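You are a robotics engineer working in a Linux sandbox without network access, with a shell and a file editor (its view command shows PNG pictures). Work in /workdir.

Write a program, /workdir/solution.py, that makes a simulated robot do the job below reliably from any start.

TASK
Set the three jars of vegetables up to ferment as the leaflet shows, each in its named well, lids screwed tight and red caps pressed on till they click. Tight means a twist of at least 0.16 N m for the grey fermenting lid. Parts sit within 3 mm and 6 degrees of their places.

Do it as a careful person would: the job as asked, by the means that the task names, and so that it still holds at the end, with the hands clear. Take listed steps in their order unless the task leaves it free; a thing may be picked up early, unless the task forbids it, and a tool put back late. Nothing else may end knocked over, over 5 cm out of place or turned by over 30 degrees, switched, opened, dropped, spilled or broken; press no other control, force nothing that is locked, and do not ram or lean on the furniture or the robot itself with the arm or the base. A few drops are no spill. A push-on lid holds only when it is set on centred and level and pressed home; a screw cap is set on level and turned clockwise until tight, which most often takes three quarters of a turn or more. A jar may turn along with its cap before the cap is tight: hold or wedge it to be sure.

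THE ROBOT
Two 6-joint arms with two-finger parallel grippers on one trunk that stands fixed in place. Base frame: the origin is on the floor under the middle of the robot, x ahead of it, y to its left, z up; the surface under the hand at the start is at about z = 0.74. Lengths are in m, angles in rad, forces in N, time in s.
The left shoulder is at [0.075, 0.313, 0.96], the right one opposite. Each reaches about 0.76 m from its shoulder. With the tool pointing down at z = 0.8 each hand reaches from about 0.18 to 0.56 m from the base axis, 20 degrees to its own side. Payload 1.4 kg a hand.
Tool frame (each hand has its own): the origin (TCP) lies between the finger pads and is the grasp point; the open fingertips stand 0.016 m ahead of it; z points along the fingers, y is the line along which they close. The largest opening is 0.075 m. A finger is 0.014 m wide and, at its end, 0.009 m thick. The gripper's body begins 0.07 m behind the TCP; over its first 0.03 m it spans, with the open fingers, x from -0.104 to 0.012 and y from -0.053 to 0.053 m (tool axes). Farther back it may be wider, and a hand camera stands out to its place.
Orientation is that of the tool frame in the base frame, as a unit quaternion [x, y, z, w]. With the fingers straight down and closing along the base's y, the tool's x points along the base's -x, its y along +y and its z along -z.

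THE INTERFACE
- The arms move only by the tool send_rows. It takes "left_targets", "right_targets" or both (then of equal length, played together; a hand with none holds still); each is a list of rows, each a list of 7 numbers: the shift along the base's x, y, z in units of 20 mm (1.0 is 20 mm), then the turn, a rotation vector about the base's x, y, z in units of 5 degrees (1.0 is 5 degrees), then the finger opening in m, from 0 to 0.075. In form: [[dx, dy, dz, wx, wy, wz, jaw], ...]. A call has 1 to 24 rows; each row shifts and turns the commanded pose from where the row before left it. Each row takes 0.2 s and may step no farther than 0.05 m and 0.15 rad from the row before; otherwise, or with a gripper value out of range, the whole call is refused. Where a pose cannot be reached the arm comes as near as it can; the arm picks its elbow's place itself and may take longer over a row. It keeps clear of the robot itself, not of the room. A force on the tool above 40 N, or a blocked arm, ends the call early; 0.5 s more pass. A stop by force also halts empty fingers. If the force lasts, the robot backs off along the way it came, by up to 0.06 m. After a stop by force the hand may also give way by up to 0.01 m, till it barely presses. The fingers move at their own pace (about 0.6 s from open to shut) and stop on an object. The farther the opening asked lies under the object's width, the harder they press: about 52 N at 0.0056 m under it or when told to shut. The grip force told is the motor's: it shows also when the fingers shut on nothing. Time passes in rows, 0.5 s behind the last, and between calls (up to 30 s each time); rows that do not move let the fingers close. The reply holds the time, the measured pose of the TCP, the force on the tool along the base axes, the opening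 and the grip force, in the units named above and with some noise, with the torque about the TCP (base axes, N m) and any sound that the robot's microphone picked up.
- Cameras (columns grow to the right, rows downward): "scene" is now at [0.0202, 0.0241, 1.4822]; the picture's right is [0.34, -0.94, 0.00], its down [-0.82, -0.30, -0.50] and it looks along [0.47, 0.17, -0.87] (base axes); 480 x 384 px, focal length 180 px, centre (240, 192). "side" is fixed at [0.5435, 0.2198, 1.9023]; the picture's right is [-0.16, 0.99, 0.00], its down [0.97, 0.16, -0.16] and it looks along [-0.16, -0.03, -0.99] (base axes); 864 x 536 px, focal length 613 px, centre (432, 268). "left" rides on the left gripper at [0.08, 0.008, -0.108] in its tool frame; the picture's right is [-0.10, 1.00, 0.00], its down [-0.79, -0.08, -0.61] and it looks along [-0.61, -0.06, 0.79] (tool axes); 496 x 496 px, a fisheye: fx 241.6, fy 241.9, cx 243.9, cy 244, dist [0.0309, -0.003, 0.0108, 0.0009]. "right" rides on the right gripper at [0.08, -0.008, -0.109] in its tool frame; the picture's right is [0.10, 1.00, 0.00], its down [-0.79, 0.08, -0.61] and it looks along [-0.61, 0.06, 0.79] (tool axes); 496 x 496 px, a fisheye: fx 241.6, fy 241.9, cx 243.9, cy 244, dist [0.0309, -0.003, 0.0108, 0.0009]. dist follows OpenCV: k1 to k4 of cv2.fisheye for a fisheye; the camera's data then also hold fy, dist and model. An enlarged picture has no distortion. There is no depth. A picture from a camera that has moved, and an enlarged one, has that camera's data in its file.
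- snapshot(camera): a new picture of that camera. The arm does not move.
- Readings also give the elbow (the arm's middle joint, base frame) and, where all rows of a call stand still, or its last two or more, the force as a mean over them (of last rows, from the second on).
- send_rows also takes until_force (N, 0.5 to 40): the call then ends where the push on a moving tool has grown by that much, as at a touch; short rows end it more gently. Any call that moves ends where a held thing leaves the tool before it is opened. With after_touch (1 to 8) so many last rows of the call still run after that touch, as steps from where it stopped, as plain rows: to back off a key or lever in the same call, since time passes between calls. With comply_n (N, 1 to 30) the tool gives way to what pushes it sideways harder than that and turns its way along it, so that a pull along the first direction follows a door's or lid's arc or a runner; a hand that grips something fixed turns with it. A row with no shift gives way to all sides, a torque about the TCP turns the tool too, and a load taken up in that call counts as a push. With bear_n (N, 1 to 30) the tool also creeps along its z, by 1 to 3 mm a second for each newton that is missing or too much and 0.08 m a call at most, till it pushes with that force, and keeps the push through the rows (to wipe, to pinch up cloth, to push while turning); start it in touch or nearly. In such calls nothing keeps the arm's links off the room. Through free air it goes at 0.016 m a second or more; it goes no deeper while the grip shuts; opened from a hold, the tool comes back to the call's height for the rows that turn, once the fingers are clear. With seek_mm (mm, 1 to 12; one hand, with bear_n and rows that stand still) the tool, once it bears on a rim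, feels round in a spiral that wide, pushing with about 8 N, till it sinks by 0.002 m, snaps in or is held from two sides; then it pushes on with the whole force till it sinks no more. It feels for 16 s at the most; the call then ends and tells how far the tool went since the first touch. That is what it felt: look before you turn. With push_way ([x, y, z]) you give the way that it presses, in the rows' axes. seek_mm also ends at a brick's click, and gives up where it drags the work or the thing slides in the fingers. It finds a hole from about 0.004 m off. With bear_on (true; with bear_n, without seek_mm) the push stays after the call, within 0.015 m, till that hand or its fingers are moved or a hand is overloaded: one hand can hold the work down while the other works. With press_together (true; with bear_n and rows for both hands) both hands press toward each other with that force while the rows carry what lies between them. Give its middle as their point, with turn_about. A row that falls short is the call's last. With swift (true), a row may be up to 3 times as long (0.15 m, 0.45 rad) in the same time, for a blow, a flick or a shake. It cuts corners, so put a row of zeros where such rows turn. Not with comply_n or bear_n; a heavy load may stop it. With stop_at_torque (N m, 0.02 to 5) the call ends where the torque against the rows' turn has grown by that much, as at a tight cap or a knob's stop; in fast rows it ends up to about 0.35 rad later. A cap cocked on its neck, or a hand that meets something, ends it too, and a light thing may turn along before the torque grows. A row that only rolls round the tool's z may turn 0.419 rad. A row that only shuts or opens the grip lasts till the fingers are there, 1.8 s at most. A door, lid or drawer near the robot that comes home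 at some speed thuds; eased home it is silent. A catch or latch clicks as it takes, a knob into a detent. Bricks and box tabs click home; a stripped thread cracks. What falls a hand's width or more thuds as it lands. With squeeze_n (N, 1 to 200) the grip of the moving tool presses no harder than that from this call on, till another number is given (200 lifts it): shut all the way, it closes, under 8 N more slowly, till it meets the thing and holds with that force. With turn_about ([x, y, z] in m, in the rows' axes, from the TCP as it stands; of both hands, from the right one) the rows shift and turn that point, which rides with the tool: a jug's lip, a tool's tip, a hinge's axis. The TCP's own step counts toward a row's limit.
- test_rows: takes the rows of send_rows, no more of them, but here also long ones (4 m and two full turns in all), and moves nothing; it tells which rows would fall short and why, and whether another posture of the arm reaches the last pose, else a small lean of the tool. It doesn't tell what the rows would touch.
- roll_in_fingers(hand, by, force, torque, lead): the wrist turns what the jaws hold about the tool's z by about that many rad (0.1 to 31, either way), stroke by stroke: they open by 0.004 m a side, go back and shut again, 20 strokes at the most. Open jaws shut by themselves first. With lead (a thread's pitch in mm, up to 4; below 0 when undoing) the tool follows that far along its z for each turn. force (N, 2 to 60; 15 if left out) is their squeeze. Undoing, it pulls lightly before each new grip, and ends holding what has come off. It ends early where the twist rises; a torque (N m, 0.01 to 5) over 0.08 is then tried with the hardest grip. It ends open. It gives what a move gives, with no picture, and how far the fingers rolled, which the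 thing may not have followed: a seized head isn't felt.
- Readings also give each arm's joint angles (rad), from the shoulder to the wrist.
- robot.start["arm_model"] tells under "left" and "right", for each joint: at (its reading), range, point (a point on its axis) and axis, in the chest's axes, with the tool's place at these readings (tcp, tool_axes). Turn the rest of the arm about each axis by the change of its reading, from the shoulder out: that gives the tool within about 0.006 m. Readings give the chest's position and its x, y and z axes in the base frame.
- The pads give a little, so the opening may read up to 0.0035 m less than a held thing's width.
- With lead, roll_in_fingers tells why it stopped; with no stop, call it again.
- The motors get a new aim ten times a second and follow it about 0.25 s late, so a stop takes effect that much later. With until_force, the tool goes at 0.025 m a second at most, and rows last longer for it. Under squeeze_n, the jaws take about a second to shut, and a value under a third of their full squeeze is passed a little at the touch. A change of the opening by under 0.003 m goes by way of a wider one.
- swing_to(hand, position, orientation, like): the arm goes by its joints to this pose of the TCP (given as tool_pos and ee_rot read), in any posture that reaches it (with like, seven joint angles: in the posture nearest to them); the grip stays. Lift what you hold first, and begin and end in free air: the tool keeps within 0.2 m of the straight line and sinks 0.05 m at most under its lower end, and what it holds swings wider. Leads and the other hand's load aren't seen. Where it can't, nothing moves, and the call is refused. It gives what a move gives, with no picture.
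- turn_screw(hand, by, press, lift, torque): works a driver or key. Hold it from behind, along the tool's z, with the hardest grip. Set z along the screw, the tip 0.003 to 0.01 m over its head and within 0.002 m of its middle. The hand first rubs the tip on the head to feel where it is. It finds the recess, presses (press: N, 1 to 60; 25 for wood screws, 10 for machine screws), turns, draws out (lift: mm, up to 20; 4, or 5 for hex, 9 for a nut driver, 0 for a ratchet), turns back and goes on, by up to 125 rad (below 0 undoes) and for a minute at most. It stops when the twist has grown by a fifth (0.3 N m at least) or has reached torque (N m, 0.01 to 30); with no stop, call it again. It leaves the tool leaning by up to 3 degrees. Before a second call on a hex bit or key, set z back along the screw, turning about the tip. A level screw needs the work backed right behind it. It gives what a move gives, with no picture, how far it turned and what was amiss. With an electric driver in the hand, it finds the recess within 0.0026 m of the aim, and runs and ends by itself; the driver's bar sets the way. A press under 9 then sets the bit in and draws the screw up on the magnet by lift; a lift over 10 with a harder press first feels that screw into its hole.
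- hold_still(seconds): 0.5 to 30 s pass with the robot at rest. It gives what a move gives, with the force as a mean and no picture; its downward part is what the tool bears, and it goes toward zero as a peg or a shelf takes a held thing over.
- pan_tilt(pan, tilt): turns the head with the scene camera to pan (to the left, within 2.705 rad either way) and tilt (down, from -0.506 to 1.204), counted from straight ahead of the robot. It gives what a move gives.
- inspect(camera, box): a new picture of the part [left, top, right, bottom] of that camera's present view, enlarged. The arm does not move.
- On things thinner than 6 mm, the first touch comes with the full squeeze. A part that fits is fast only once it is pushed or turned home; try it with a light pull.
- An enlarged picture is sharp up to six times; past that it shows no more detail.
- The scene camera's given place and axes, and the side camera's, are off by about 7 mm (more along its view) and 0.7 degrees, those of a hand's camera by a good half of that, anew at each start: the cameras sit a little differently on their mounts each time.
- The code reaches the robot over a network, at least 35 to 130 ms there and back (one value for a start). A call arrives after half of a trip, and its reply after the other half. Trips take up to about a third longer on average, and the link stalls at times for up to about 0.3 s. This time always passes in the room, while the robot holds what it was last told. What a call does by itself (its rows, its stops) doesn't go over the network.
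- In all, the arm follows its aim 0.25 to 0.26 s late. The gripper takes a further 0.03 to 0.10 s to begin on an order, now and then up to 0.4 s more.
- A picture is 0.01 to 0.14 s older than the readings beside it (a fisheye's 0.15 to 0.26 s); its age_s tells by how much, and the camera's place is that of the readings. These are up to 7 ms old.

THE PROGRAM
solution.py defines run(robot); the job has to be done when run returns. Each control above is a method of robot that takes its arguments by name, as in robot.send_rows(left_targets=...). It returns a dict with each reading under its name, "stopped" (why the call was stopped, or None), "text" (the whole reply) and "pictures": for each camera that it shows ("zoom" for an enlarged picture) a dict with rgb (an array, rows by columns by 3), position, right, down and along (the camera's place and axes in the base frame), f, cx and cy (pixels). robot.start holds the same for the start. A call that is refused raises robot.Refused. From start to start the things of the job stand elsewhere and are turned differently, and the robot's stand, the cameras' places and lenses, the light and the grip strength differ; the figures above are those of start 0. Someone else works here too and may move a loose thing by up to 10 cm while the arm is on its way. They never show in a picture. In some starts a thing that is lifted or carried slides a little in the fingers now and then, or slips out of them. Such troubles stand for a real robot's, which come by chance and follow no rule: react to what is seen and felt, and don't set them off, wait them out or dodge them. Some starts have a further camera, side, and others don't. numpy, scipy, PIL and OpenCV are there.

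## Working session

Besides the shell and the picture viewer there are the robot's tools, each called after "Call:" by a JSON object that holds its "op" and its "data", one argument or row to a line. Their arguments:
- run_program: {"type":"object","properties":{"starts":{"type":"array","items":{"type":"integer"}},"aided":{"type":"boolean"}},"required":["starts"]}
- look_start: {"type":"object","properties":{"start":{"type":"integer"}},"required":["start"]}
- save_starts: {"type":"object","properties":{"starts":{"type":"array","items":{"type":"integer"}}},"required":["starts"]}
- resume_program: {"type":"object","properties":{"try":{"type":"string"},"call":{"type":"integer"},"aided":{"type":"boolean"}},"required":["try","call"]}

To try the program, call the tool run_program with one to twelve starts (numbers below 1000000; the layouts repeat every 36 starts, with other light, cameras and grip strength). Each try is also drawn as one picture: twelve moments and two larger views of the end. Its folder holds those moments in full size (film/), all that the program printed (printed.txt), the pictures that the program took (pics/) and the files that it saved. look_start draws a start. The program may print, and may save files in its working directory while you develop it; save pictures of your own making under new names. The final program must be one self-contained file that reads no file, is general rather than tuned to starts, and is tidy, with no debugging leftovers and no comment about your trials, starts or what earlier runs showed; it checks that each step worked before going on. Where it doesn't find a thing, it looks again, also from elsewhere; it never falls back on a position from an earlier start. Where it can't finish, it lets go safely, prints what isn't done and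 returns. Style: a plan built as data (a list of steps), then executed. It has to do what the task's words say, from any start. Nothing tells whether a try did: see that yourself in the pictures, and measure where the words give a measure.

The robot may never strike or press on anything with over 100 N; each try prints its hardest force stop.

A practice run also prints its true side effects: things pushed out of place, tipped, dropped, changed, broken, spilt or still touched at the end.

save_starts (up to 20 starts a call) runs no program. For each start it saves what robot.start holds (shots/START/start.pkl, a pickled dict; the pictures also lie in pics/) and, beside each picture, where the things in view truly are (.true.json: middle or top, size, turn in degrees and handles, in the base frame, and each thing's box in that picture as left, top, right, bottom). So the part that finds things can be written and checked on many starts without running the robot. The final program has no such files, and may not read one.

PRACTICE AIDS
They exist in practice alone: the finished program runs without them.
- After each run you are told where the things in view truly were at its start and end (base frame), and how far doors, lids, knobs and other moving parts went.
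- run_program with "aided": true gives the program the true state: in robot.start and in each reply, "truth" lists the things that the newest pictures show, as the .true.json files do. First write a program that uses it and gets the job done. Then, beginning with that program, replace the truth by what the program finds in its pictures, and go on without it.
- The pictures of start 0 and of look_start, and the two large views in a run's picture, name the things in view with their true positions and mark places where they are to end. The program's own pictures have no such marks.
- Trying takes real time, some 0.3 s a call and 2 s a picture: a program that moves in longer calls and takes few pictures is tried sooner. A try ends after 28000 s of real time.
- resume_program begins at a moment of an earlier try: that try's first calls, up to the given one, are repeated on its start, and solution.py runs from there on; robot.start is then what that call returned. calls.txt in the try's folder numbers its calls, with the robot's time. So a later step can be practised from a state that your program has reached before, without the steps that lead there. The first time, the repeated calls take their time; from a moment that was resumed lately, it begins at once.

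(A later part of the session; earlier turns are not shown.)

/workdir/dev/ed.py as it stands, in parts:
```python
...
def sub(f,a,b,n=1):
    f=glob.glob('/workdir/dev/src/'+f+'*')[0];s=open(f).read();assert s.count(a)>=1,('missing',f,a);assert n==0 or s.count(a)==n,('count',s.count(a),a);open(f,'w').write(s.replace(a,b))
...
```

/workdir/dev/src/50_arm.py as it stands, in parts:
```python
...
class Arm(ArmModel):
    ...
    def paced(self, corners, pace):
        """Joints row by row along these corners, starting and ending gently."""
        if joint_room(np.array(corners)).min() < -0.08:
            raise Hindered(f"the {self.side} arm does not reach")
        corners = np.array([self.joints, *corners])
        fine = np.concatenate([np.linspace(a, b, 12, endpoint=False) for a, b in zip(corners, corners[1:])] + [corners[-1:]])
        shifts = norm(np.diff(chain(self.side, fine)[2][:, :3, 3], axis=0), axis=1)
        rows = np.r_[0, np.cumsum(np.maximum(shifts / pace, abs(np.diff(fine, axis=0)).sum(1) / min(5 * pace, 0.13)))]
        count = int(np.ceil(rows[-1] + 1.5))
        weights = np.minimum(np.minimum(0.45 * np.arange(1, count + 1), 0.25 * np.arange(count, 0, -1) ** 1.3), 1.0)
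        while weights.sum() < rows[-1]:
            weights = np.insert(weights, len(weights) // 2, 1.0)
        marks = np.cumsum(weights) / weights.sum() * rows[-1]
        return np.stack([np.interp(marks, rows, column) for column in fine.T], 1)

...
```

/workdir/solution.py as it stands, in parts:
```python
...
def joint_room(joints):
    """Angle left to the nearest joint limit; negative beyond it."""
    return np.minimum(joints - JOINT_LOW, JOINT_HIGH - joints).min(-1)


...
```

```bash
cd /workdir/dev && cat > /tmp/e.py <<'EOF'
from ed import *
sub("50", '''        if joint_room(np.array(corners)).min() < -0.08:
''', '''        if joint_room(np.array(corners)).min() < min(joint_room(self.joints), -0.08):
''')
EOF
PYTHONPATH=.:$PYTHONPATH python /tmp/e.py; python build.py dev && cp ../solution.py code044.py && cp -r src src_044 && cat src/30_belief.py && cat build.py
```

```text
2718 lines
# ---------------------------------------------------------------------------- what is known

class Belief:
    """One Gaussian over all small unknowns: errors of arms and cameras, places of things."""

    SIZE = 320

    def __init__(self):
        self.mean, self.cov, self.used = np.zeros(self.SIZE), np.zeros((self.SIZE, self.SIZE)), 0

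    def add(self, spread):
        part = slice(self.used, self.used + len(spread))
        self.used = part.stop
        self.loosen(part, spread, keep=0.0)
        return part

    def loosen(self, part, spread, keep=1.0):
        """Keeps a share of what is known of a part, and adds this spread to it."""
        self.mean[part] *= keep
        self.cov[part] *= keep
        self.cov[:, part] *= keep
        self.cov[part, part] += np.diag(np.square(spread))

    def spread(self, slopes):
        return slopes @ self.cov @ slopes.T

    def absorb(self, slopes, information, pull):
        """Takes in a measurement of slopes @ error, given as an information matrix and vector."""
        shared = self.cov @ slopes.T
        gain = shared @ np.linalg.inv(np.eye(len(pull)) + information @ slopes @ shared)
        self.mean += gain @ pull
        self.cov -= gain @ information @ shared.T
        self.cov = (self.cov + self.cov.T) / 2

    def join(self, located, part):
        """Appends a part's small shift and turn to a (pose, slopes) pair."""
        frame, slopes = located[0] @ nudge(self.mean[part]), located[1].copy()
        slopes[:, part] += adjoint(frame)
        return frame, slopes


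def fixed(frame):
    return frame, np.zeros((6, Belief.SIZE))


def shifted(located, frame):
    return located[0] @ frame, located[1]


def relative(located, base):
    """Pose of one frame in another, and the slopes of its twist in its own axes."""
    return inverse(base[0]) @ located[0], adjoint(inverse(located[0])) @ (located[1] - base[1])


def spreads(across, up, tilt, twirl=0.0):
    """Spread of a pose, from mm and degrees."""
    return np.array([across * MM, across * MM, up * MM, tilt * DEG, tilt * DEG, twirl * DEG])


class Thing:
    """Something on the table, on another thing or in a hand."""

    def __init__(self, belief, kind, colour=None):
        self.belief, self.kind, self.colour, self.shape = belief, kind, colour or kind, SHAPES[kind]
        self.part = belief.add(np.zeros(6))
        self.parent, self.pivot, self.rest = None, np.eye(4), np.eye(4)
        self.known, self.home, self.play = False, False, np.zeros(6)
        self.last_seen, self.match, self.strayed = np.zeros(3), 1.0, False
        self.conviction = 1.04    # how much better another stance must fit before it is believed

    def put(self, parent, seat, spread, play, pivot=None):
        """Takes it to be at seat in the parent's frame, to within spread, or play if it is disturbed.

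        Both are about pivot, in that frame's axes.
        """
        self.parent, self.known, self.home, self.play = parent, True, False, play
        self.pivot = pose(seat[:3, 3] if pivot is None else pivot)
        self.rest = inverse(self.pivot) @ seat
        self.belief.loosen(self.part, spread, keep=0.0)

    def locate(self):
        base = self.parent.locate() if self.parent else fixed(np.eye(4))
        return shifted(self.belief.join(shifted(base, self.pivot), self.part), self.rest)

    @property
    def frame(self):
        return self.locate()[0]

    @property
    def middle(self):
        return (self.frame @ [0, 0, self.shape.height / 2, 1])[:3]

    def is_known(self):
        return self.known and (not isinstance(self.parent, Thing) or self.parent.is_known())

    def in_hand(self):
        return isinstance(self.parent, ArmModel)

    def is_loose(self):
        return self.known and self.parent is None and not self.shape.prism


class ArmModel:
    """Where a hand and its camera truly are, given the motors' readings."""

    WANDER, FOOT_SPREAD = spreads(1.2, 1.2, 0.25, 0.25), spreads(8, 8, 0.6)
    USUAL_LEVERS = np.array([0.0, 0.42, 0.26, 0.03, 0.0, 0.0])

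    def __init__(self, belief, side, start):
        self.belief, self.side = belief, side
        self.offsets = belief.add(np.full(6, 0.045))
        self.flex = belief.add([0.0, 0.04, 0.06, 0.06, 0.06, 0.0])
        self.foot = belief.add(self.FOOT_SPREAD)
        self.wander = belief.add(self.WANDER)
        self.mount = belief.add(spreads(4, 9, 0.4, 0.4))
        self.camera_in_tool = inverse(self.read_tool(start)) @ View(start["pictures"][side]).told
        self.joints = solve_joints(side, self.read_tool(start))
        self.opening = start[side + "_grip_width"]

    def read_tool(self, reply):
        axes = Rotation.from_quat(reply[self.side + "_ee_rot"]).as_matrix()
        return pose(reply[self.side + "_tool_pos"], axes)

    def follow(self, told_tool):
        """Takes a new reading; what the model leaves out changes with the way gone."""
        joints = solve_joints(self.side, told_tool)
        keep = np.exp(-norm(joints - self.joints))
        self.belief.loosen(self.wander, self.WANDER * np.sqrt(1 - keep ** 2), keep)
        self.joints = joints

    def levers(self, joints):
        """The lever of the hand's weight about each joint, less the usual one."""
        points, axes, tool = chain(self.side, joints)
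        mass = (tool @ [-0.04, 0, -0.1, 1])[..., None, :3]
        return (axes * np.cross(UP, mass - points)).sum(-1) - self.USUAL_LEVERS

    def bent(self, joints):
        return self.belief.mean[self.offsets] + self.belief.mean[self.flex] * self.levers(joints)

    def foot_error(self):
        foot = pose(ARM_FOOT[self.side])
        return shifted(self.belief.join(fixed(foot), self.foot), inverse(foot))

    def links_at(self, joints):
        """True joint points and tool pose for these readings."""
        foot = self.foot_error()[0]
        points, _, tool = chain(self.side, joints + self.bent(joints))
        return carry(foot, points), foot @ tool @ nudge(self.belief.mean[self.wander])

    def joints_for(self, tool):
        """Readings at which the tool truly has this pose."""
        plain = inverse(self.foot_error()[0]) @ tool @ inverse(nudge(self.belief.mean[self.wander]))
        true = solve_joints(self.side, plain)
        joints = true - self.bent(true - self.bent(true - self.belief.mean[self.offsets]))
        joints[..., 2] = np.where(true[..., 2] < FOREARM_BEND + 0.1, 0.0, joints[..., 2])
        return joints

    def locate(self, joints=None):
        joints = self.joints if joints is None else joints
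        foot, slopes = self.foot_error()
        points, axes, tool = chain(self.side, joints + self.bent(joints))
        slopes[:, self.offsets] = adjoint(foot) @ np.c_[np.cross(points, axes), axes].T
        slopes[:, self.flex] = slopes[:, self.offsets] * self.levers(joints)
        return self.belief.join((foot @ tool, slopes), self.wander)

    def locate_camera(self):
        return self.belief.join(shifted(self.locate(), self.camera_in_tool), self.mount)

    @property
    def frame(self):
        return self.locate()[0]


import glob,sys
s=''.join(open(f).read().rstrip('\n')+'\n\n\n' for f in sorted(glob.glob('/workdir/dev/src/*.py'))).rstrip('\n')+'\n'
if len(sys.argv)>1 and sys.argv[1]!='final':
    s+=open('/workdir/dev/harness.py').read()+''.join(open(f).read() for f in sys.argv[2:])
open('/workdir/solution.py','w').write(s);compile(s,'solution.py','exec');print(len(s.split('\n')),'lines')
```

Call:
{"op": "run_program", "data": {
  "starts": [433,434,435,441,442,444,446,447,449,451,453,454]
}}

```text
start 433: the program ran to its end; ended at 1028 s after 596 calls; force stops 0; side effects: none; picture: runs/044_start433/film.png
truly, at the start (base frame, m): fermenting jar stand middle [0.37, 0.265, 0.754], turned -90.0 degrees; kraut jar middle [0.449, 0.627, 0.792], turned 95.0 degrees; stoneware weight middle [0.424, 0.702, 0.755], turned -159.0 degrees; clear airlock middle [0.657, -0.016, 0.774], turned -82.0 degrees; yellow airlock float middle [0.49, 0.318, 0.755], turned 17.0 degrees; beet jar middle [0.383, 0.525, 0.792], turned 171.0 degrees; stoneware weight middle [0.291, 0.534, 0.755], turned 131.0 degrees; clear airlock middle [0.4, -0.2, 0.774], turned 3.0 degrees; yellow airlock float middle [0.468, -0.134, 0.755], turned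 -5.0 degrees; carrot jar middle [0.54, 0.713, 0.792], turned 138.0 degrees; stoneware weight middle [0.348, 0.642, 0.755], turned -25.0 degrees; clear airlock middle [0.342, -0.116, 0.774], turned 47.0 degrees; yellow airlock float middle [0.566, -0.199, 0.755], turned 170.0 degrees; grey fermenting lid middle [0.492, 0.443, 0.754], turned 9.0 degrees; red airlock cap middle [0.469, 0.251, 0.746], turned -18.0 degrees; grey fermenting lid middle [0.601, 0.603, 0.754], turned -46.0 degrees
truly, at the end (base frame, m): fermenting jar stand middle [0.37, 0.265, 0.754], turned -90.0 degrees; kraut jar middle [0.371, 0.365, 0.802], turned 41.0 degrees; stoneware weight middle [0.367, 0.166, 0.837], turned 97.0 degrees; clear airlock middle [0.368, 0.165, 0.889], turned -67.0 degrees; yellow airlock float middle [0.371, 0.364, 0.895], turned 27.0 degrees; beet jar middle [0.368, 0.267, 0.802], turned 102.0 degrees; stoneware weight middle [0.368, 0.267, 0.837], turned 50.0 degrees; clear airlock middle [0.368, 0.267, 0.889], turned 54.0 degrees; yellow airlock float middle [0.367, 0.267, 0.895], turned 37.0 degrees; carrot jar middle [0.369, 0.165, 0.802], turned 68.0 degrees; stoneware weight middle [0.37, 0.364, 0.837], turned -90.0 degrees; clear airlock middle [0.371, 0.364, 0.889], turned 117.0 degrees; yellow airlock float middle [0.37, 0.165, 0.895], turned -144.0 degrees; grey fermenting lid middle [0.371, 0.365, 0.856], turned -8.0 degrees; red airlock cap middle [0.368, 0.267, 0.92], turned 43.0 degrees; grey fermenting lid middle [0.369, 0.165, 0.856], turned -128.0 degrees
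undone 0

start 434: the program ran to its end; ended at 1074 s after 589 calls; force stops 0; side effects: none; picture: runs/044_start434/film.png
truly, at the start (base frame, m): fermenting jar stand middle [0.317, 0.197, 0.754], turned -92.0 degrees; kraut jar middle [0.445, 0.501, 0.792], turned -134.0 degrees; stoneware weight middle [0.418, 0.619, 0.755], turned -17.0 degrees; clear airlock middle [0.561, -0.223, 0.774], turned 111.0 degrees; yellow airlock float middle [0.234, 0.207, 0.755], turned -167.0 degrees; beet jar middle [0.533, 0.492, 0.792], turned -176.0 degrees; stoneware weight middle [0.64, 0.567, 0.755], turned 136.0 degrees; clear airlock middle [0.327, -0.274, 0.774], turned 175.0 degrees; yellow airlock float middle [0.409, -0.004, 0.755], turned 115.0 degrees; carrot jar middle [0.257, 0.587, 0.792], turned 81.0 degrees; stoneware weight middle [0.338, 0.424, 0.755], turned 76.0 degrees; clear airlock middle [0.27, -0.191, 0.774], turned -90.0 degrees; yellow airlock float middle [0.26, 0.012, 0.755], turned 112.0 degrees; grey fermenting lid middle [0.449, 0.281, 0.754], turned -73.0 degrees; red airlock cap middle [0.307, -0.063, 0.746], turned -65.0 degrees; grey fermenting lid middle [0.426, 0.195, 0.754], turned 85.0 degrees
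truly, at the end (base frame, m): fermenting jar stand middle [0.317, 0.197, 0.754], turned -92.0 degrees; kraut jar middle [0.32, 0.296, 0.802], turned 177.0 degrees; stoneware weight middle [0.316, 0.199, 0.837], turned -125.0 degrees; clear airlock middle [0.312, 0.098, 0.889], turned 160.0 degrees; yellow airlock float middle [0.321, 0.297, 0.895], turned -147.0 degrees; beet jar middle [0.316, 0.197, 0.802], turned 96.0 degrees; stoneware weight middle [0.311, 0.097, 0.837], turned 40.0 degrees; clear airlock middle [0.316, 0.198, 0.889], turned -119.0 degrees; yellow airlock float middle [0.313, 0.099, 0.895], turned 102.0 degrees; carrot jar middle [0.312, 0.098, 0.802], turned -73.0 degrees; stoneware weight middle [0.319, 0.297, 0.837], turned 24.0 degrees; clear airlock middle [0.32, 0.296, 0.889], turned -24.0 degrees; yellow airlock float middle [0.318, 0.197, 0.895], turned 161.0 degrees; grey fermenting lid middle [0.316, 0.197, 0.856], turned -104.0 degrees; red airlock cap middle [0.32, 0.296, 0.92], turned -10.0 degrees; grey fermenting lid middle [0.312, 0.098, 0.856], turned 64.0 degrees
undone 0

start 435: the program ran to its end; ended at 1043 s after 591 calls; force stops 0; side effects: none; picture: runs/044_start435/film.png
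truly, at the start (base frame, m): fermenting jar stand middle [0.317, 0.125, 0.754], turned -89.0 degrees; kraut jar middle [0.331, 0.601, 0.792], turned 139.0 degrees; stoneware weight middle [0.398, 0.396, 0.755], turned 26.0 degrees; clear airlock middle [0.264, -0.323, 0.774], turned -114.0 degrees; yellow airlock float middle [0.642, -0.121, 0.755], turned -20.0 degrees; beet jar middle [0.283, 0.511, 0.792], turned -2.0 degrees; stoneware weight middle [0.248, 0.35, 0.755], turned -6.0 degrees; clear airlock middle [0.511, -0.363, 0.774], turned 25.0 degrees; yellow airlock float middle [0.591, -0.159, 0.755], turned -63.0 degrees; carrot jar middle [0.607, 0.459, 0.792], turned 26.0 degrees; stoneware weight middle [0.51, 0.545, 0.755], turned 119.0 degrees; clear airlock middle [0.271, -0.217, 0.774], turned -17.0 degrees; yellow airlock float middle [0.539, -0.155, 0.755], turned 67.0 degrees; grey fermenting lid middle [0.486, 0.412, 0.754], turned 8.0 degrees; red airlock cap middle [0.346, -0.075, 0.746], turned 91.0 degrees; grey fermenting lid middle [0.456, 0.125, 0.754], turned 84.0 degrees
truly, at the end (base frame, m): fermenting jar stand middle [0.317, 0.125, 0.754], turned -89.0 degrees; kraut jar middle [0.314, 0.224, 0.802], turned 46.0 degrees; stoneware weight middle [0.316, 0.127, 0.837], turned -54.0 degrees; clear airlock middle [0.317, 0.024, 0.889], turned -62.0 degrees; yellow airlock float middle [0.317, 0.024, 0.895], turned -29.0 degrees; beet jar middle [0.317, 0.127, 0.802], turned -110.0 degrees; stoneware weight middle [0.317, 0.023, 0.837], turned -18.0 degrees; clear airlock middle [0.318, 0.127, 0.889], turned 92.0 degrees; yellow airlock float middle [0.319, 0.127, 0.895], turned -19.0 degrees; carrot jar middle [0.317, 0.024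, 0.802], turned -91.0 degrees; stoneware weight middle [0.313, 0.224, 0.837], turned 47.0 degrees; clear airlock middle [0.314, 0.224, 0.889], turned 34.0 degrees; yellow airlock float middle [0.315, 0.225, 0.895], turned 109.0 degrees; grey fermenting lid middle [0.314, 0.224, 0.856], turned -49.0 degrees; red airlock cap middle [0.318, 0.127, 0.92], turned 95.0 degrees; grey fermenting lid middle [0.317, 0.127, 0.856], turned 53.0 degrees
undone 0

start 441: the program ran to its end; ended at 1158 s after 712 calls; force stops 0; side effects: none; picture: runs/044_start441/film.png
truly, at the start (base frame, m): fermenting jar stand middle [0.482, 0.117, 0.754], turned -89.0 degrees; kraut jar middle [0.748, 0.387, 0.792], turned 84.0 degrees; stoneware weight middle [0.388, 0.282, 0.755], turned 90.0 degrees; clear airlock middle [0.607, 0.147, 0.774], turned -28.0 degrees; yellow airlock float middle [0.576, 0.096, 0.755], turned 84.0 degrees; beet jar middle [0.536, 0.366, 0.792], turned -84.0 degrees; stoneware weight middle [0.579, 0.275, 0.755], turned -59.0 degrees; clear airlock middle [0.797, -0.182, 0.774], turned -80.0 degrees; yellow airlock float middle [0.527, -0.22, 0.755], turned 117.0 degrees; carrot jar middle [0.632, 0.375, 0.792], turned 86.0 degrees; stoneware weight middle [0.419, 0.592, 0.755], turned -129.0 degrees; clear airlock middle [0.578, -0.399, 0.774], turned 151.0 degrees; yellow airlock float middle [0.392, -0.327, 0.755], turned 135.0 degrees; grey fermenting lid middle [0.518, 0.586, 0.754], turned 103.0 degrees; red airlock cap middle [0.733, -0.185, 0.746], turned 105.0 degrees; grey fermenting lid middle [0.476, -0.14, 0.754], turned -14.0 degrees
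truly, at the end (base frame, m): fermenting jar stand middle [0.482, 0.117, 0.754], turned -89.0 degrees; kraut jar middle [0.48, 0.219, 0.802], turned 25.0 degrees; stoneware weight middle [0.482, 0.019, 0.837], turned 37.0 degrees; clear airlock middle [0.48, 0.219, 0.889], turned -30.0 degrees; yellow airlock float middle [0.48, 0.222, 0.895], turned 65.0 degrees; beet jar middle [0.484, 0.118, 0.802], turned -140.0 degrees; stoneware weight middle [0.479, 0.219, 0.837], turned -93.0 degrees; clear airlock middle [0.679, -0.283, 0.757], turned -150.0 degrees; yellow airlock float middle [0.527, -0.22, 0.755], turned 117.0 degrees; carrot jar middle [0.482, 0.018, 0.802], turned 22.0 degrees; stoneware weight middle [0.484, 0.119, 0.837], turned 142.0 degrees; clear airlock middle [0.484, 0.118, 0.889], turned -152.0 degrees; yellow airlock float middle [0.483, 0.118, 0.895], turned -175.0 degrees; grey fermenting lid middle [0.48, 0.219, 0.856], turned 35.0 degrees; red airlock cap middle [0.48, 0.219, 0.92], turned 163.0 degrees; grey fermenting lid middle [0.484, 0.118, 0.856], turned -17.0 degrees
undone 3

start 442: the program ran to its end; ended at 983 s after 569 calls; force stops 0; side effects: none; picture: runs/044_start442/film.png
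truly, at the start (base frame, m): fermenting jar stand middle [0.315, 0.06, 0.754], turned -93.0 degrees; kraut jar middle [0.479, 0.512, 0.792], turned -91.0 degrees; stoneware weight middle [0.428, 0.154, 0.755], turned -101.0 degrees; clear airlock middle [0.687, -0.229, 0.774], turned 174.0 degrees; yellow airlock float middle [0.272, -0.236, 0.755], turned 50.0 degrees; beet jar middle [0.352, 0.339, 0.792], turned -38.0 degrees; stoneware weight middle [0.308, 0.258, 0.755], turned 7.0 degrees; clear airlock middle [0.321, -0.297, 0.774], turned 79.0 degrees; yellow airlock float middle [0.463, -0.084, 0.755], turned -90.0 degrees; carrot jar middle [0.516, 0.354, 0.792], turned -90.0 degrees; stoneware weight middle [0.369, 0.466, 0.755], turned -56.0 degrees; clear airlock middle [0.317, -0.415, 0.774], turned -125.0 degrees; yellow airlock float middle [0.474, -0.377, 0.755], turned 82.0 degrees; grey fermenting lid middle [0.484, 0.253, 0.754], turned 165.0 degrees; red airlock cap middle [0.387, -0.301, 0.746], turned 32.0 degrees; grey fermenting lid middle [0.434, -0.002, 0.754], turned -6.0 degrees
truly, at the end (base frame, m): fermenting jar stand middle [0.315, 0.06, 0.754], turned -93.0 degrees; kraut jar middle [0.321, 0.161, 0.802], turned 158.0 degrees; stoneware weight middle [0.313, 0.059, 0.837], turned -165.0 degrees; clear airlock middle [0.308, -0.041, 0.889], turned -138.0 degrees; yellow airlock float middle [0.308, -0.04, 0.895], turned 42.0 degrees; beet jar middle [0.313, 0.058, 0.802], turned -151.0 degrees; stoneware weight middle [0.308, -0.042, 0.837], turned -101.0 degrees; clear airlock middle [0.313, 0.058, 0.889], turned 135.0 degrees; yellow airlock float middle [0.322, 0.161, 0.895], turned -74.0 degrees; carrot jar middle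 [0.308, -0.041, 0.802], turned 176.0 degrees; clear airlock middle [0.321, 0.161, 0.889], turned -23.0 degrees; yellow airlock float middle [0.314, 0.058, 0.895], turned -174.0 degrees; grey fermenting lid middle [0.321, 0.161, 0.856], turned 90.0 degrees; red airlock cap middle [0.313, 0.058, 0.92], turned 88.0 degrees; grey fermenting lid middle [0.308, -0.041, 0.856], turned -30.0 degrees; red airlock cap middle [0.308, -0.041, 0.92], turned -74.0 degrees
undone 0

start 444: the program ran to its end; ended at 1120 s after 640 calls; force stops 0; side effects: none; picture: runs/044_start444/film.png
truly, at the start (base frame, m): fermenting jar stand middle [0.397, 0.183, 0.754], turned -69.0 degrees; kraut jar middle [0.678, 0.562, 0.792], turned 103.0 degrees; stoneware weight middle [0.433, 0.447, 0.755], turned -96.0 degrees; clear airlock middle [0.569, -0.011, 0.774], turned 93.0 degrees; yellow airlock float middle [0.347, -0.284, 0.755], turned -101.0 degrees; beet jar middle [0.505, 0.44, 0.792], turned -99.0 degrees; stoneware weight middle [0.487, 0.622, 0.755], turned -82.0 degrees; clear airlock middle [0.378, -0.128, 0.774], turned -175.0 degrees; yellow airlock float middle [0.558, 0.098, 0.755], turned -65.0 degrees; carrot jar middle [0.593, 0.394, 0.792], turned 1.0 degrees; stoneware weight middle [0.417, 0.382, 0.755], turned -176.0 degrees; clear airlock middle [0.44, -0.113, 0.774], turned 75.0 degrees; yellow airlock float middle [0.426, -0.236, 0.755], turned 113.0 degrees; grey fermenting lid middle [0.415, 0.541, 0.754], turned -113.0 degrees; red airlock cap middle [0.579, 0.197, 0.746], turned -160.0 degrees; grey fermenting lid middle [0.783, 0.373, 0.754], turned 28.0 degrees
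truly, at the end (base frame, m): fermenting jar stand middle [0.397, 0.183, 0.754], turned -69.0 degrees; kraut jar middle [0.363, 0.276, 0.802], turned 2.0 degrees; stoneware weight middle [0.362, 0.276, 0.837], turned -150.0 degrees; clear airlock middle [0.433, 0.09, 0.889], turned 79.0 degrees; yellow airlock float middle [0.397, 0.184, 0.895], turned -32.0 degrees; beet jar middle [0.396, 0.184, 0.802], turned -160.0 degrees; stoneware weight middle [0.433, 0.091, 0.837], turned -174.0 degrees; clear airlock middle [0.363, 0.275, 0.889], turned -134.0 degrees; yellow airlock float middle [0.364, 0.275, 0.895], turned -41.0 degrees; carrot jar middle [0.433, 0.09, 0.802], turned -72.0 degrees; stoneware weight middle [0.397, 0.183, 0.837], turned 128.0 degrees; clear airlock middle [0.396, 0.184, 0.889], turned 111.0 degrees; yellow airlock float middle [0.435, 0.09, 0.895], turned 150.0 degrees; grey fermenting lid middle [0.363, 0.276, 0.856], turned -177.0 degrees; red airlock cap middle [0.363, 0.275, 0.92], turned -152.0 degrees; grey fermenting lid middle [0.433, 0.09, 0.856], turned -26.0 degrees
undone 0

start 446: the program ran to its end; ended at 1003 s after 587 calls; force stops 0; side effects: none; picture: runs/044_start446/film.png
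truly, at the start (base frame, m): fermenting jar stand middle [0.377, 0.15, 0.754], turned -92.0 degrees; kraut jar middle [0.371, 0.48, 0.792], turned 46.0 degrees; stoneware weight middle [0.379, 0.367, 0.755], turned -134.0 degrees; clear airlock middle [0.689, -0.208, 0.774], turned -112.0 degrees; yellow airlock float middle [0.361, -0.05, 0.755], turned -74.0 degrees; beet jar middle [0.468, 0.418, 0.792], turned 39.0 degrees; stoneware weight middle [0.377, 0.62, 0.755], turned -151.0 degrees; clear airlock middle [0.468, -0.197, 0.774], turned 11.0 degrees; yellow airlock float middle [0.406, -0.068, 0.755], turned 130.0 degrees; carrot jar middle [0.571, 0.462, 0.792], turned -86.0 degrees; stoneware weight middle [0.496, 0.513, 0.755], turned 20.0 degrees; clear airlock middle [0.499, -0.303, 0.774], turned -49.0 degrees; yellow airlock float middle [0.326, -0.262, 0.755], turned 150.0 degrees; grey fermenting lid middle [0.682, 0.472, 0.754], turned 14.0 degrees; red airlock cap middle [0.303, -0.055, 0.746], turned 40.0 degrees; grey fermenting lid middle [0.517, 0.235, 0.754], turned 172.0 degrees
truly, at the end (base frame, m): fermenting jar stand middle [0.377, 0.15, 0.754], turned -92.0 degrees; kraut jar middle [0.38, 0.252, 0.802], turned -20.0 degrees; stoneware weight middle [0.377, 0.152, 0.837], turned 164.0 degrees; clear airlock middle [0.372, 0.049, 0.889], turned -71.0 degrees; yellow airlock float middle [0.38, 0.251, 0.895], turned -33.0 degrees; beet jar middle [0.377, 0.152, 0.802], turned -28.0 degrees; stoneware weight middle [0.372, 0.051, 0.837], turned 72.0 degrees; clear airlock middle [0.379, 0.252, 0.889], turned 56.0 degrees; yellow airlock float middle [0.377, 0.152, 0.895], turned 151.0 degrees; carrot jar middle [0.372, 0.049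, 0.802], turned 166.0 degrees; stoneware weight middle [0.38, 0.252, 0.837], turned -42.0 degrees; clear airlock middle [0.377, 0.152, 0.889], turned 8.0 degrees; yellow airlock float middle [0.373, 0.05, 0.895], turned 176.0 degrees; grey fermenting lid middle [0.372, 0.049, 0.856], turned -70.0 degrees; red airlock cap middle [0.377, 0.152, 0.92], turned 71.0 degrees; grey fermenting lid middle [0.377, 0.152, 0.856], turned 158.0 degrees
undone 0

start 447: the program ran to its end; ended at 1149 s after 659 calls; force stops 0; side effects: none; picture: runs/044_start447/film.png
truly, at the start (base frame, m): fermenting jar stand middle [0.424, 0.257, 0.754], turned -92.0 degrees; kraut jar middle [0.416, 0.545, 0.792], turned -159.0 degrees; stoneware weight middle [0.41, 0.467, 0.755], turned -93.0 degrees; clear airlock middle [0.697, -0.043, 0.774], turned -133.0 degrees; yellow airlock float middle [0.585, -0.177, 0.755], turned -121.0 degrees; beet jar middle [0.576, 0.465, 0.792], turned 150.0 degrees; stoneware weight middle [0.492, 0.527, 0.755], turned -2.0 degrees; clear airlock middle [0.713, -0.17, 0.774], turned -147.0 degrees; yellow airlock float middle [0.639, -0.129, 0.755], turned 24.0 degrees; carrot jar middle [0.763, 0.562, 0.792], turned -21.0 degrees; stoneware weight middle [0.452, 0.669, 0.755], turned -156.0 degrees; clear airlock middle [0.353, -0.008, 0.774], turned -138.0 degrees; yellow airlock float middle [0.398, 0.056, 0.755], turned -171.0 degrees; grey fermenting lid middle [0.557, 0.353, 0.754], turned -20.0 degrees; red airlock cap middle [0.33, 0.242, 0.746], turned 73.0 degrees; grey fermenting lid middle [0.53, 0.181, 0.754], turned -153.0 degrees
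truly, at the end (base frame, m): fermenting jar stand middle [0.424, 0.257, 0.754], turned -92.0 degrees; kraut jar middle [0.427, 0.357, 0.802], turned 150.0 degrees; stoneware weight middle [0.425, 0.357, 0.837], turned -135.0 degrees; clear airlock middle [0.419, 0.159, 0.889], turned -100.0 degrees; yellow airlock float middle [0.425, 0.259, 0.895], turned -93.0 degrees; beet jar middle [0.425, 0.259, 0.802], turned 100.0 degrees; stoneware weight middle [0.424, 0.259, 0.837], turned -62.0 degrees; clear airlock middle [0.425, 0.259, 0.889], turned -99.0 degrees; yellow airlock float middle [0.42, 0.159, 0.895], turned 63.0 degrees; carrot jar middle [0.419, 0.159, 0.802], turned -82.0 degrees; stoneware weight middle [0.419, 0.16, 0.837], turned 114.0 degrees; clear airlock middle [0.427, 0.357, 0.889], turned -83.0 degrees; yellow airlock float middle [0.428, 0.357, 0.895], turned -126.0 degrees; grey fermenting lid middle [0.425, 0.259, 0.856], turned -104.0 degrees; red airlock cap middle [0.425, 0.259, 0.92], turned 169.0 degrees; grey fermenting lid middle [0.419, 0.159, 0.856], turned 114.0 degrees
undone 0

start 449: the program ran to its end; ended at 1122 s after 664 calls; force stops 0; side effects: none; picture: runs/044_start449/film.png
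truly, at the start (base frame, m): fermenting jar stand middle [0.396, 0.301, 0.754], turned -83.0 degrees; kraut jar middle [0.421, 0.7, 0.792], turned -35.0 degrees; stoneware weight middle [0.527, 0.694, 0.755], turned 163.0 degrees; clear airlock middle [0.331, 0.024, 0.774], turned -143.0 degrees; yellow airlock float middle [0.56, -0.247, 0.755], turned -117.0 degrees; beet jar middle [0.536, 0.474, 0.792], turned 143.0 degrees; stoneware weight middle [0.579, 0.58, 0.755], turned -169.0 degrees; clear airlock middle [0.483, -0.238, 0.774], turned 77.0 degrees; yellow airlock float middle [0.342, 0.116, 0.755], turned 79.0 degrees; carrot jar middle [0.697, 0.555, 0.792], turned -23.0 degrees; stoneware weight middle [0.383, 0.582, 0.755], turned -55.0 degrees; clear airlock middle [0.511, -0.125, 0.774], turned 22.0 degrees; yellow airlock float middle [0.42, -0.238, 0.755], turned -20.0 degrees; grey fermenting lid middle [0.532, 0.371, 0.754], turned 34.0 degrees; red airlock cap middle [0.489, 0.079, 0.746], turned -144.0 degrees; grey fermenting lid middle [0.532, 0.258, 0.754], turned 9.0 degrees
truly, at the end (base frame, m): fermenting jar stand middle [0.396, 0.301, 0.754], turned -83.0 degrees; kraut jar middle [0.382, 0.399, 0.802], turned -95.0 degrees; stoneware weight middle [0.409, 0.205, 0.837], turned 76.0 degrees; clear airlock middle [0.382, 0.399, 0.889], turned -80.0 degrees; yellow airlock float middle [0.396, 0.302, 0.895], turned -45.0 degrees; beet jar middle [0.395, 0.302, 0.802], turned 97.0 degrees; stoneware weight middle [0.394, 0.303, 0.837], turned 138.0 degrees; clear airlock middle [0.395, 0.302, 0.889], turned 143.0 degrees; yellow airlock float middle [0.382, 0.399, 0.895], turned 129.0 degrees; carrot jar middle [0.41, 0.204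, 0.802], turned -76.0 degrees; stoneware weight middle [0.38, 0.399, 0.837], turned -109.0 degrees; clear airlock middle [0.41, 0.204, 0.889], turned 71.0 degrees; yellow airlock float middle [0.41, 0.205, 0.895], turned 27.0 degrees; grey fermenting lid middle [0.382, 0.399, 0.856], turned 12.0 degrees; red airlock cap middle [0.395, 0.302, 0.92], turned -117.0 degrees; grey fermenting lid middle [0.41, 0.204, 0.856], turned -40.0 degrees
undone 0

start 451: the program ran to its end; ended at 1103 s after 641 calls; force stops 0; side effects: none; picture: runs/044_start451/film.png
truly, at the start (base frame, m): fermenting jar stand middle [0.349, 0.26, 0.754], turned -84.0 degrees; kraut jar middle [0.52, 0.509, 0.792], turned 72.0 degrees; stoneware weight middle [0.375, 0.587, 0.755], turned -23.0 degrees; clear airlock middle [0.33, -0.185, 0.774], turned 84.0 degrees; yellow airlock float middle [0.371, -0.102, 0.755], turned 37.0 degrees; beet jar middle [0.498, 0.646, 0.792], turned -60.0 degrees; stoneware weight middle [0.345, 0.513, 0.755], turned 164.0 degrees; clear airlock middle [0.571, -0.24, 0.774], turned 172.0 degrees; yellow airlock float middle [0.288, -0.115, 0.755], turned -151.0 degrees; carrot jar middle [0.67, 0.568, 0.792], turned -104.0 degrees; stoneware weight middle [0.262, 0.603, 0.755], turned 34.0 degrees; clear airlock middle [0.421, -0.12, 0.774], turned 177.0 degrees; yellow airlock float middle [0.317, -0.232, 0.755], turned -3.0 degrees; grey fermenting lid middle [0.479, 0.349, 0.754], turned 99.0 degrees; red airlock cap middle [0.342, -0.035, 0.746], turned 24.0 degrees; grey fermenting lid middle [0.46, 0.138, 0.754], turned -98.0 degrees
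truly, at the end (base frame, m): fermenting jar stand middle [0.349, 0.26, 0.754], turned -84.0 degrees; kraut jar middle [0.338, 0.358, 0.802], turned 33.0 degrees; stoneware weight middle [0.348, 0.261, 0.837], turned -98.0 degrees; clear airlock middle [0.338, 0.358, 0.889], turned 158.0 degrees; yellow airlock float middle [0.349, 0.261, 0.895], turned 74.0 degrees; beet jar middle [0.348, 0.261, 0.802], turned -126.0 degrees; clear airlock middle [0.358, 0.162, 0.889], turned -137.0 degrees; yellow airlock float middle [0.338, 0.358, 0.895], turned -84.0 degrees; carrot jar middle [0.358, 0.162, 0.802], turned -141.0 degrees; stoneware weight middle [0.338, 0.357, 0.837], turned -34.0 degrees; clear airlock middle [0.348, 0.261, 0.889], turned -141.0 degrees; yellow airlock float middle [0.358, 0.162, 0.895], turned 33.0 degrees; grey fermenting lid middle [0.348, 0.261, 0.856], turned 44.0 degrees; red airlock cap middle [0.338, 0.358, 0.92], turned 80.0 degrees; grey fermenting lid middle [0.358, 0.162, 0.856], turned 166.0 degrees; red airlock cap middle [0.358, 0.162, 0.92], turned -17.0 degrees
undone 0

start 453: the program ran to its end; ended at 1005 s after 596 calls; force stops 0; side effects: none; picture: runs/044_start453/film.png
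truly, at the start (base frame, m): fermenting jar stand middle [0.443, 0.262, 0.754], turned -90.0 degrees; kraut jar middle [0.455, 0.489, 0.792], turned 110.0 degrees; stoneware weight middle [0.365, 0.467, 0.755], turned 14.0 degrees; clear airlock middle [0.507, -0.096, 0.774], turned 134.0 degrees; yellow airlock float middle [0.345, 0.262, 0.755], turned -44.0 degrees; beet jar middle [0.493, 0.608, 0.792], turned -41.0 degrees; stoneware weight middle [0.418, 0.765, 0.755], turned 171.0 degrees; clear airlock middle [0.524, 0.07, 0.774], turned 14.0 degrees; yellow airlock float middle [0.567, 0.291, 0.755], turned 25.0 degrees; carrot jar middle [0.725, 0.607, 0.792], turned -159.0 degrees; stoneware weight middle [0.577, 0.429, 0.755], turned -85.0 degrees; clear airlock middle [0.498, -0.257, 0.774], turned 82.0 degrees; yellow airlock float middle [0.399, -0.046, 0.755], turned 137.0 degrees; grey fermenting lid middle [0.391, 0.592, 0.754], turned -142.0 degrees; red airlock cap middle [0.346, 0.053, 0.746], turned -162.0 degrees; grey fermenting lid middle [0.444, 0.036, 0.754], turned -10.0 degrees
truly, at the end (base frame, m): fermenting jar stand middle [0.442, 0.262, 0.754], turned -91.0 degrees; kraut jar middle [0.442, 0.362, 0.802], turned 67.0 degrees; stoneware weight middle [0.441, 0.362, 0.837], turned -32.0 degrees; clear airlock middle [0.444, 0.263, 0.889], turned 171.0 degrees; yellow airlock float middle [0.441, 0.163, 0.895], turned -63.0 degrees; beet jar middle [0.444, 0.263, 0.802], turned -134.0 degrees; stoneware weight middle [0.439, 0.164, 0.837], turned 75.0 degrees; clear airlock middle [0.442, 0.362, 0.889], turned 51.0 degrees; yellow airlock float middle [0.445, 0.264, 0.895], turned 36.0 degrees; carrot jar middle [0.44,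 0.164, 0.802], turned 130.0 degrees; stoneware weight middle [0.443, 0.263, 0.837], turned -141.0 degrees; clear airlock middle [0.44, 0.164, 0.889], turned 131.0 degrees; yellow airlock float middle [0.442, 0.363, 0.895], turned -168.0 degrees; grey fermenting lid middle [0.442, 0.362, 0.856], turned 159.0 degrees; red airlock cap middle [0.444, 0.263, 0.92], turned -126.0 degrees; grey fermenting lid middle [0.444, 0.263, 0.856], turned -78.0 degrees
undone 0

start 454: the program ran to its end; ended at 1395 s after 759 calls; force stops 0; side effects: none; picture: runs/044_start454/film.png
truly, at the start (base frame, m): fermenting jar stand middle [0.369, 0.174, 0.754], turned 85.0 degrees; kraut jar middle [0.472, 0.453, 0.792], turned 85.0 degrees; stoneware weight middle [0.393, 0.596, 0.755], turned 25.0 degrees; clear airlock middle [0.659, -0.134, 0.757], turned -83.0 degrees; yellow airlock float middle [0.513, -0.3, 0.755], turned -106.0 degrees; beet jar middle [0.523, 0.35, 0.792], turned -93.0 degrees; stoneware weight middle [0.362, 0.444, 0.755], turned -108.0 degrees; clear airlock middle [0.372, -0.364, 0.774], turned 21.0 degrees; yellow airlock float middle [0.724, -0.216, 0.755], turned -76.0 degrees; carrot jar middle [0.519, 0.574, 0.792], turned -20.0 degrees; stoneware weight middle [0.574, 0.47, 0.755], turned 154.0 degrees; clear airlock middle [0.765, -0.154, 0.757], turned -123.0 degrees; yellow airlock float middle [0.583, 0.036, 0.755], turned -172.0 degrees; grey fermenting lid middle [0.523, 0.239, 0.754], turned 2.0 degrees; red airlock cap middle [0.436, -0.171, 0.746], turned -79.0 degrees; grey fermenting lid middle [0.495, 0.143, 0.754], turned -60.0 degrees
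truly, at the end (base frame, m): fermenting jar stand middle [0.369, 0.174, 0.754], turned 85.0 degrees; kraut jar middle [0.359, 0.076, 0.802], turned 7.0 degrees; stoneware weight middle [0.367, 0.176, 0.837], turned -85.0 degrees; clear airlock middle [0.378, 0.273, 0.889], turned -93.0 degrees; yellow airlock float middle [0.36, 0.074, 0.895], turned -54.0 degrees; beet jar middle [0.367, 0.176, 0.802], turned -167.0 degrees; stoneware weight middle [0.358, 0.077, 0.837], turned 168.0 degrees; clear airlock middle [0.36, 0.076, 0.889], turned 85.0 degrees; yellow airlock float middle [0.378, 0.273, 0.895], turned 1.0 degrees; carrot jar middle [0.378, 0.274, 0.802], turned -77.0 degrees; stoneware weight middle [0.378, 0.274, 0.837], turned 110.0 degrees; clear airlock middle [0.367, 0.176, 0.889], turned -99.0 degrees; yellow airlock float middle [0.366, 0.177, 0.895], turned -168.0 degrees; grey fermenting lid middle [0.367, 0.176, 0.856], turned -80.0 degrees; red airlock cap middle [0.36, 0.076, 0.92], turned -47.0 degrees; grey fermenting lid middle [0.378, 0.274, 0.856], turned -42.0 degrees
undone 0
```

```bash
cd /workdir/dev; python sm.py 044; cat ../runs/044_start441/printed.txt | tail -40
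```

```text
== 044_start433
      LOSE jar [531.6 718.5 792.5]
   jar carrot  try 0 call 72 | Moved('the jar is not where it was') at ['fit:2430', 'fetch:2422', 'pick:2170', 'reach_for:2159', 'check_loose:2079']
   END beet jar est[-1.9 1.6 0.8]
   UNDONE [] calls 596 cpu 141 wall 1514
== 044_start434
   UNDONE [] calls 589 cpu 132 wall 1512
== 044_start435
   UNDONE [] calls 591 cpu 118 wall 1398
== 044_start441
   make room  try 0 call 13 | Hindered('the fingers shut to 0.0000 m on the airlock') at ['make_room:2301', 'relocate:2199', 'pick:2171', 'take_up:2208']
      LOSE airlock [799.3 -182.3 774.0]
      SURVEY missing ['airlock']
   airlock carrot  try 0 call 489 | Trouble('no airlock is within reach') at ['fit:2430', 'fetch:2425']
   airlock carrot  try 1 call 500 | Trouble('no airlock is within reach') at ['fit:2430', 'fetch:2425']
   airlock carrot  try 2 call 508 | Trouble('no airlock is within reach') at ['fit:2430', 'fetch:2425']
   airlock carrot  try 3 call 516 | Trouble('no airlock is within reach') at ['fit:2430', 'fetch:2425']
   airlock carrot  try 4 call 524 | Trouble('no airlock is within reach') at ['fit:2430', 'fetch:2425']
   airlock carrot  try 5 call 532 | Trouble('no airlock is within reach') at ['fit:2430', 'fetch:2425']
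   airlock carrot  try 6 call 540 | Trouble('no airlock is within reach') at ['fit:2430', 'fetch:2425']
   airlock carrot  try 7 call 548 | Trouble('no airlock is within reach') at ['fit:2430', 'fetch:2425']
   UNDONE ['airlock for the carrot', 'float for the carrot', 'cap for the carrot'] calls 712 cpu 197 wall 1733
== 044_start442
   END beet jar est[-1.5 -1.7 0.8]
   UNDONE [] calls 569 cpu 121 wall 1392
== 044_start444
      LOSE lid [684.0 -192.6 754.0]
   lid beet  try 0 call 210 | Moved('the lid is not where it was') at ['fit:2430', 'fetch:2424', 'relocate:2199', 'pick:2170', 'reach_for:2159', 'check_loose:2079']
   UNDONE [] calls 640 cpu 146 wall 1592
== 044_start446
   UNDONE [] calls 587 cpu 130 wall 1411
== 044_start447
   END beet jar est[1.4 1.9 0.7]
   UNDONE [] calls 659 cpu 157 wall 1599
== 044_start449
   END carrot jar est[2.1 1.5 0.9]
   UNDONE [] calls 664 cpu 143 wall 1557
== 044_start451
   END carrot jar est[-1.3 1.7 0.8]
   UNDONE [] calls 641 cpu 137 wall 1542
== 044_start453
   UNDONE [] calls 596 cpu 137 wall 1443
== 044_start454
      SURVEY missing ['airlock', 'airlock']
   UNDONE [] calls 759 cpu 190 wall 1896
undone 3
```

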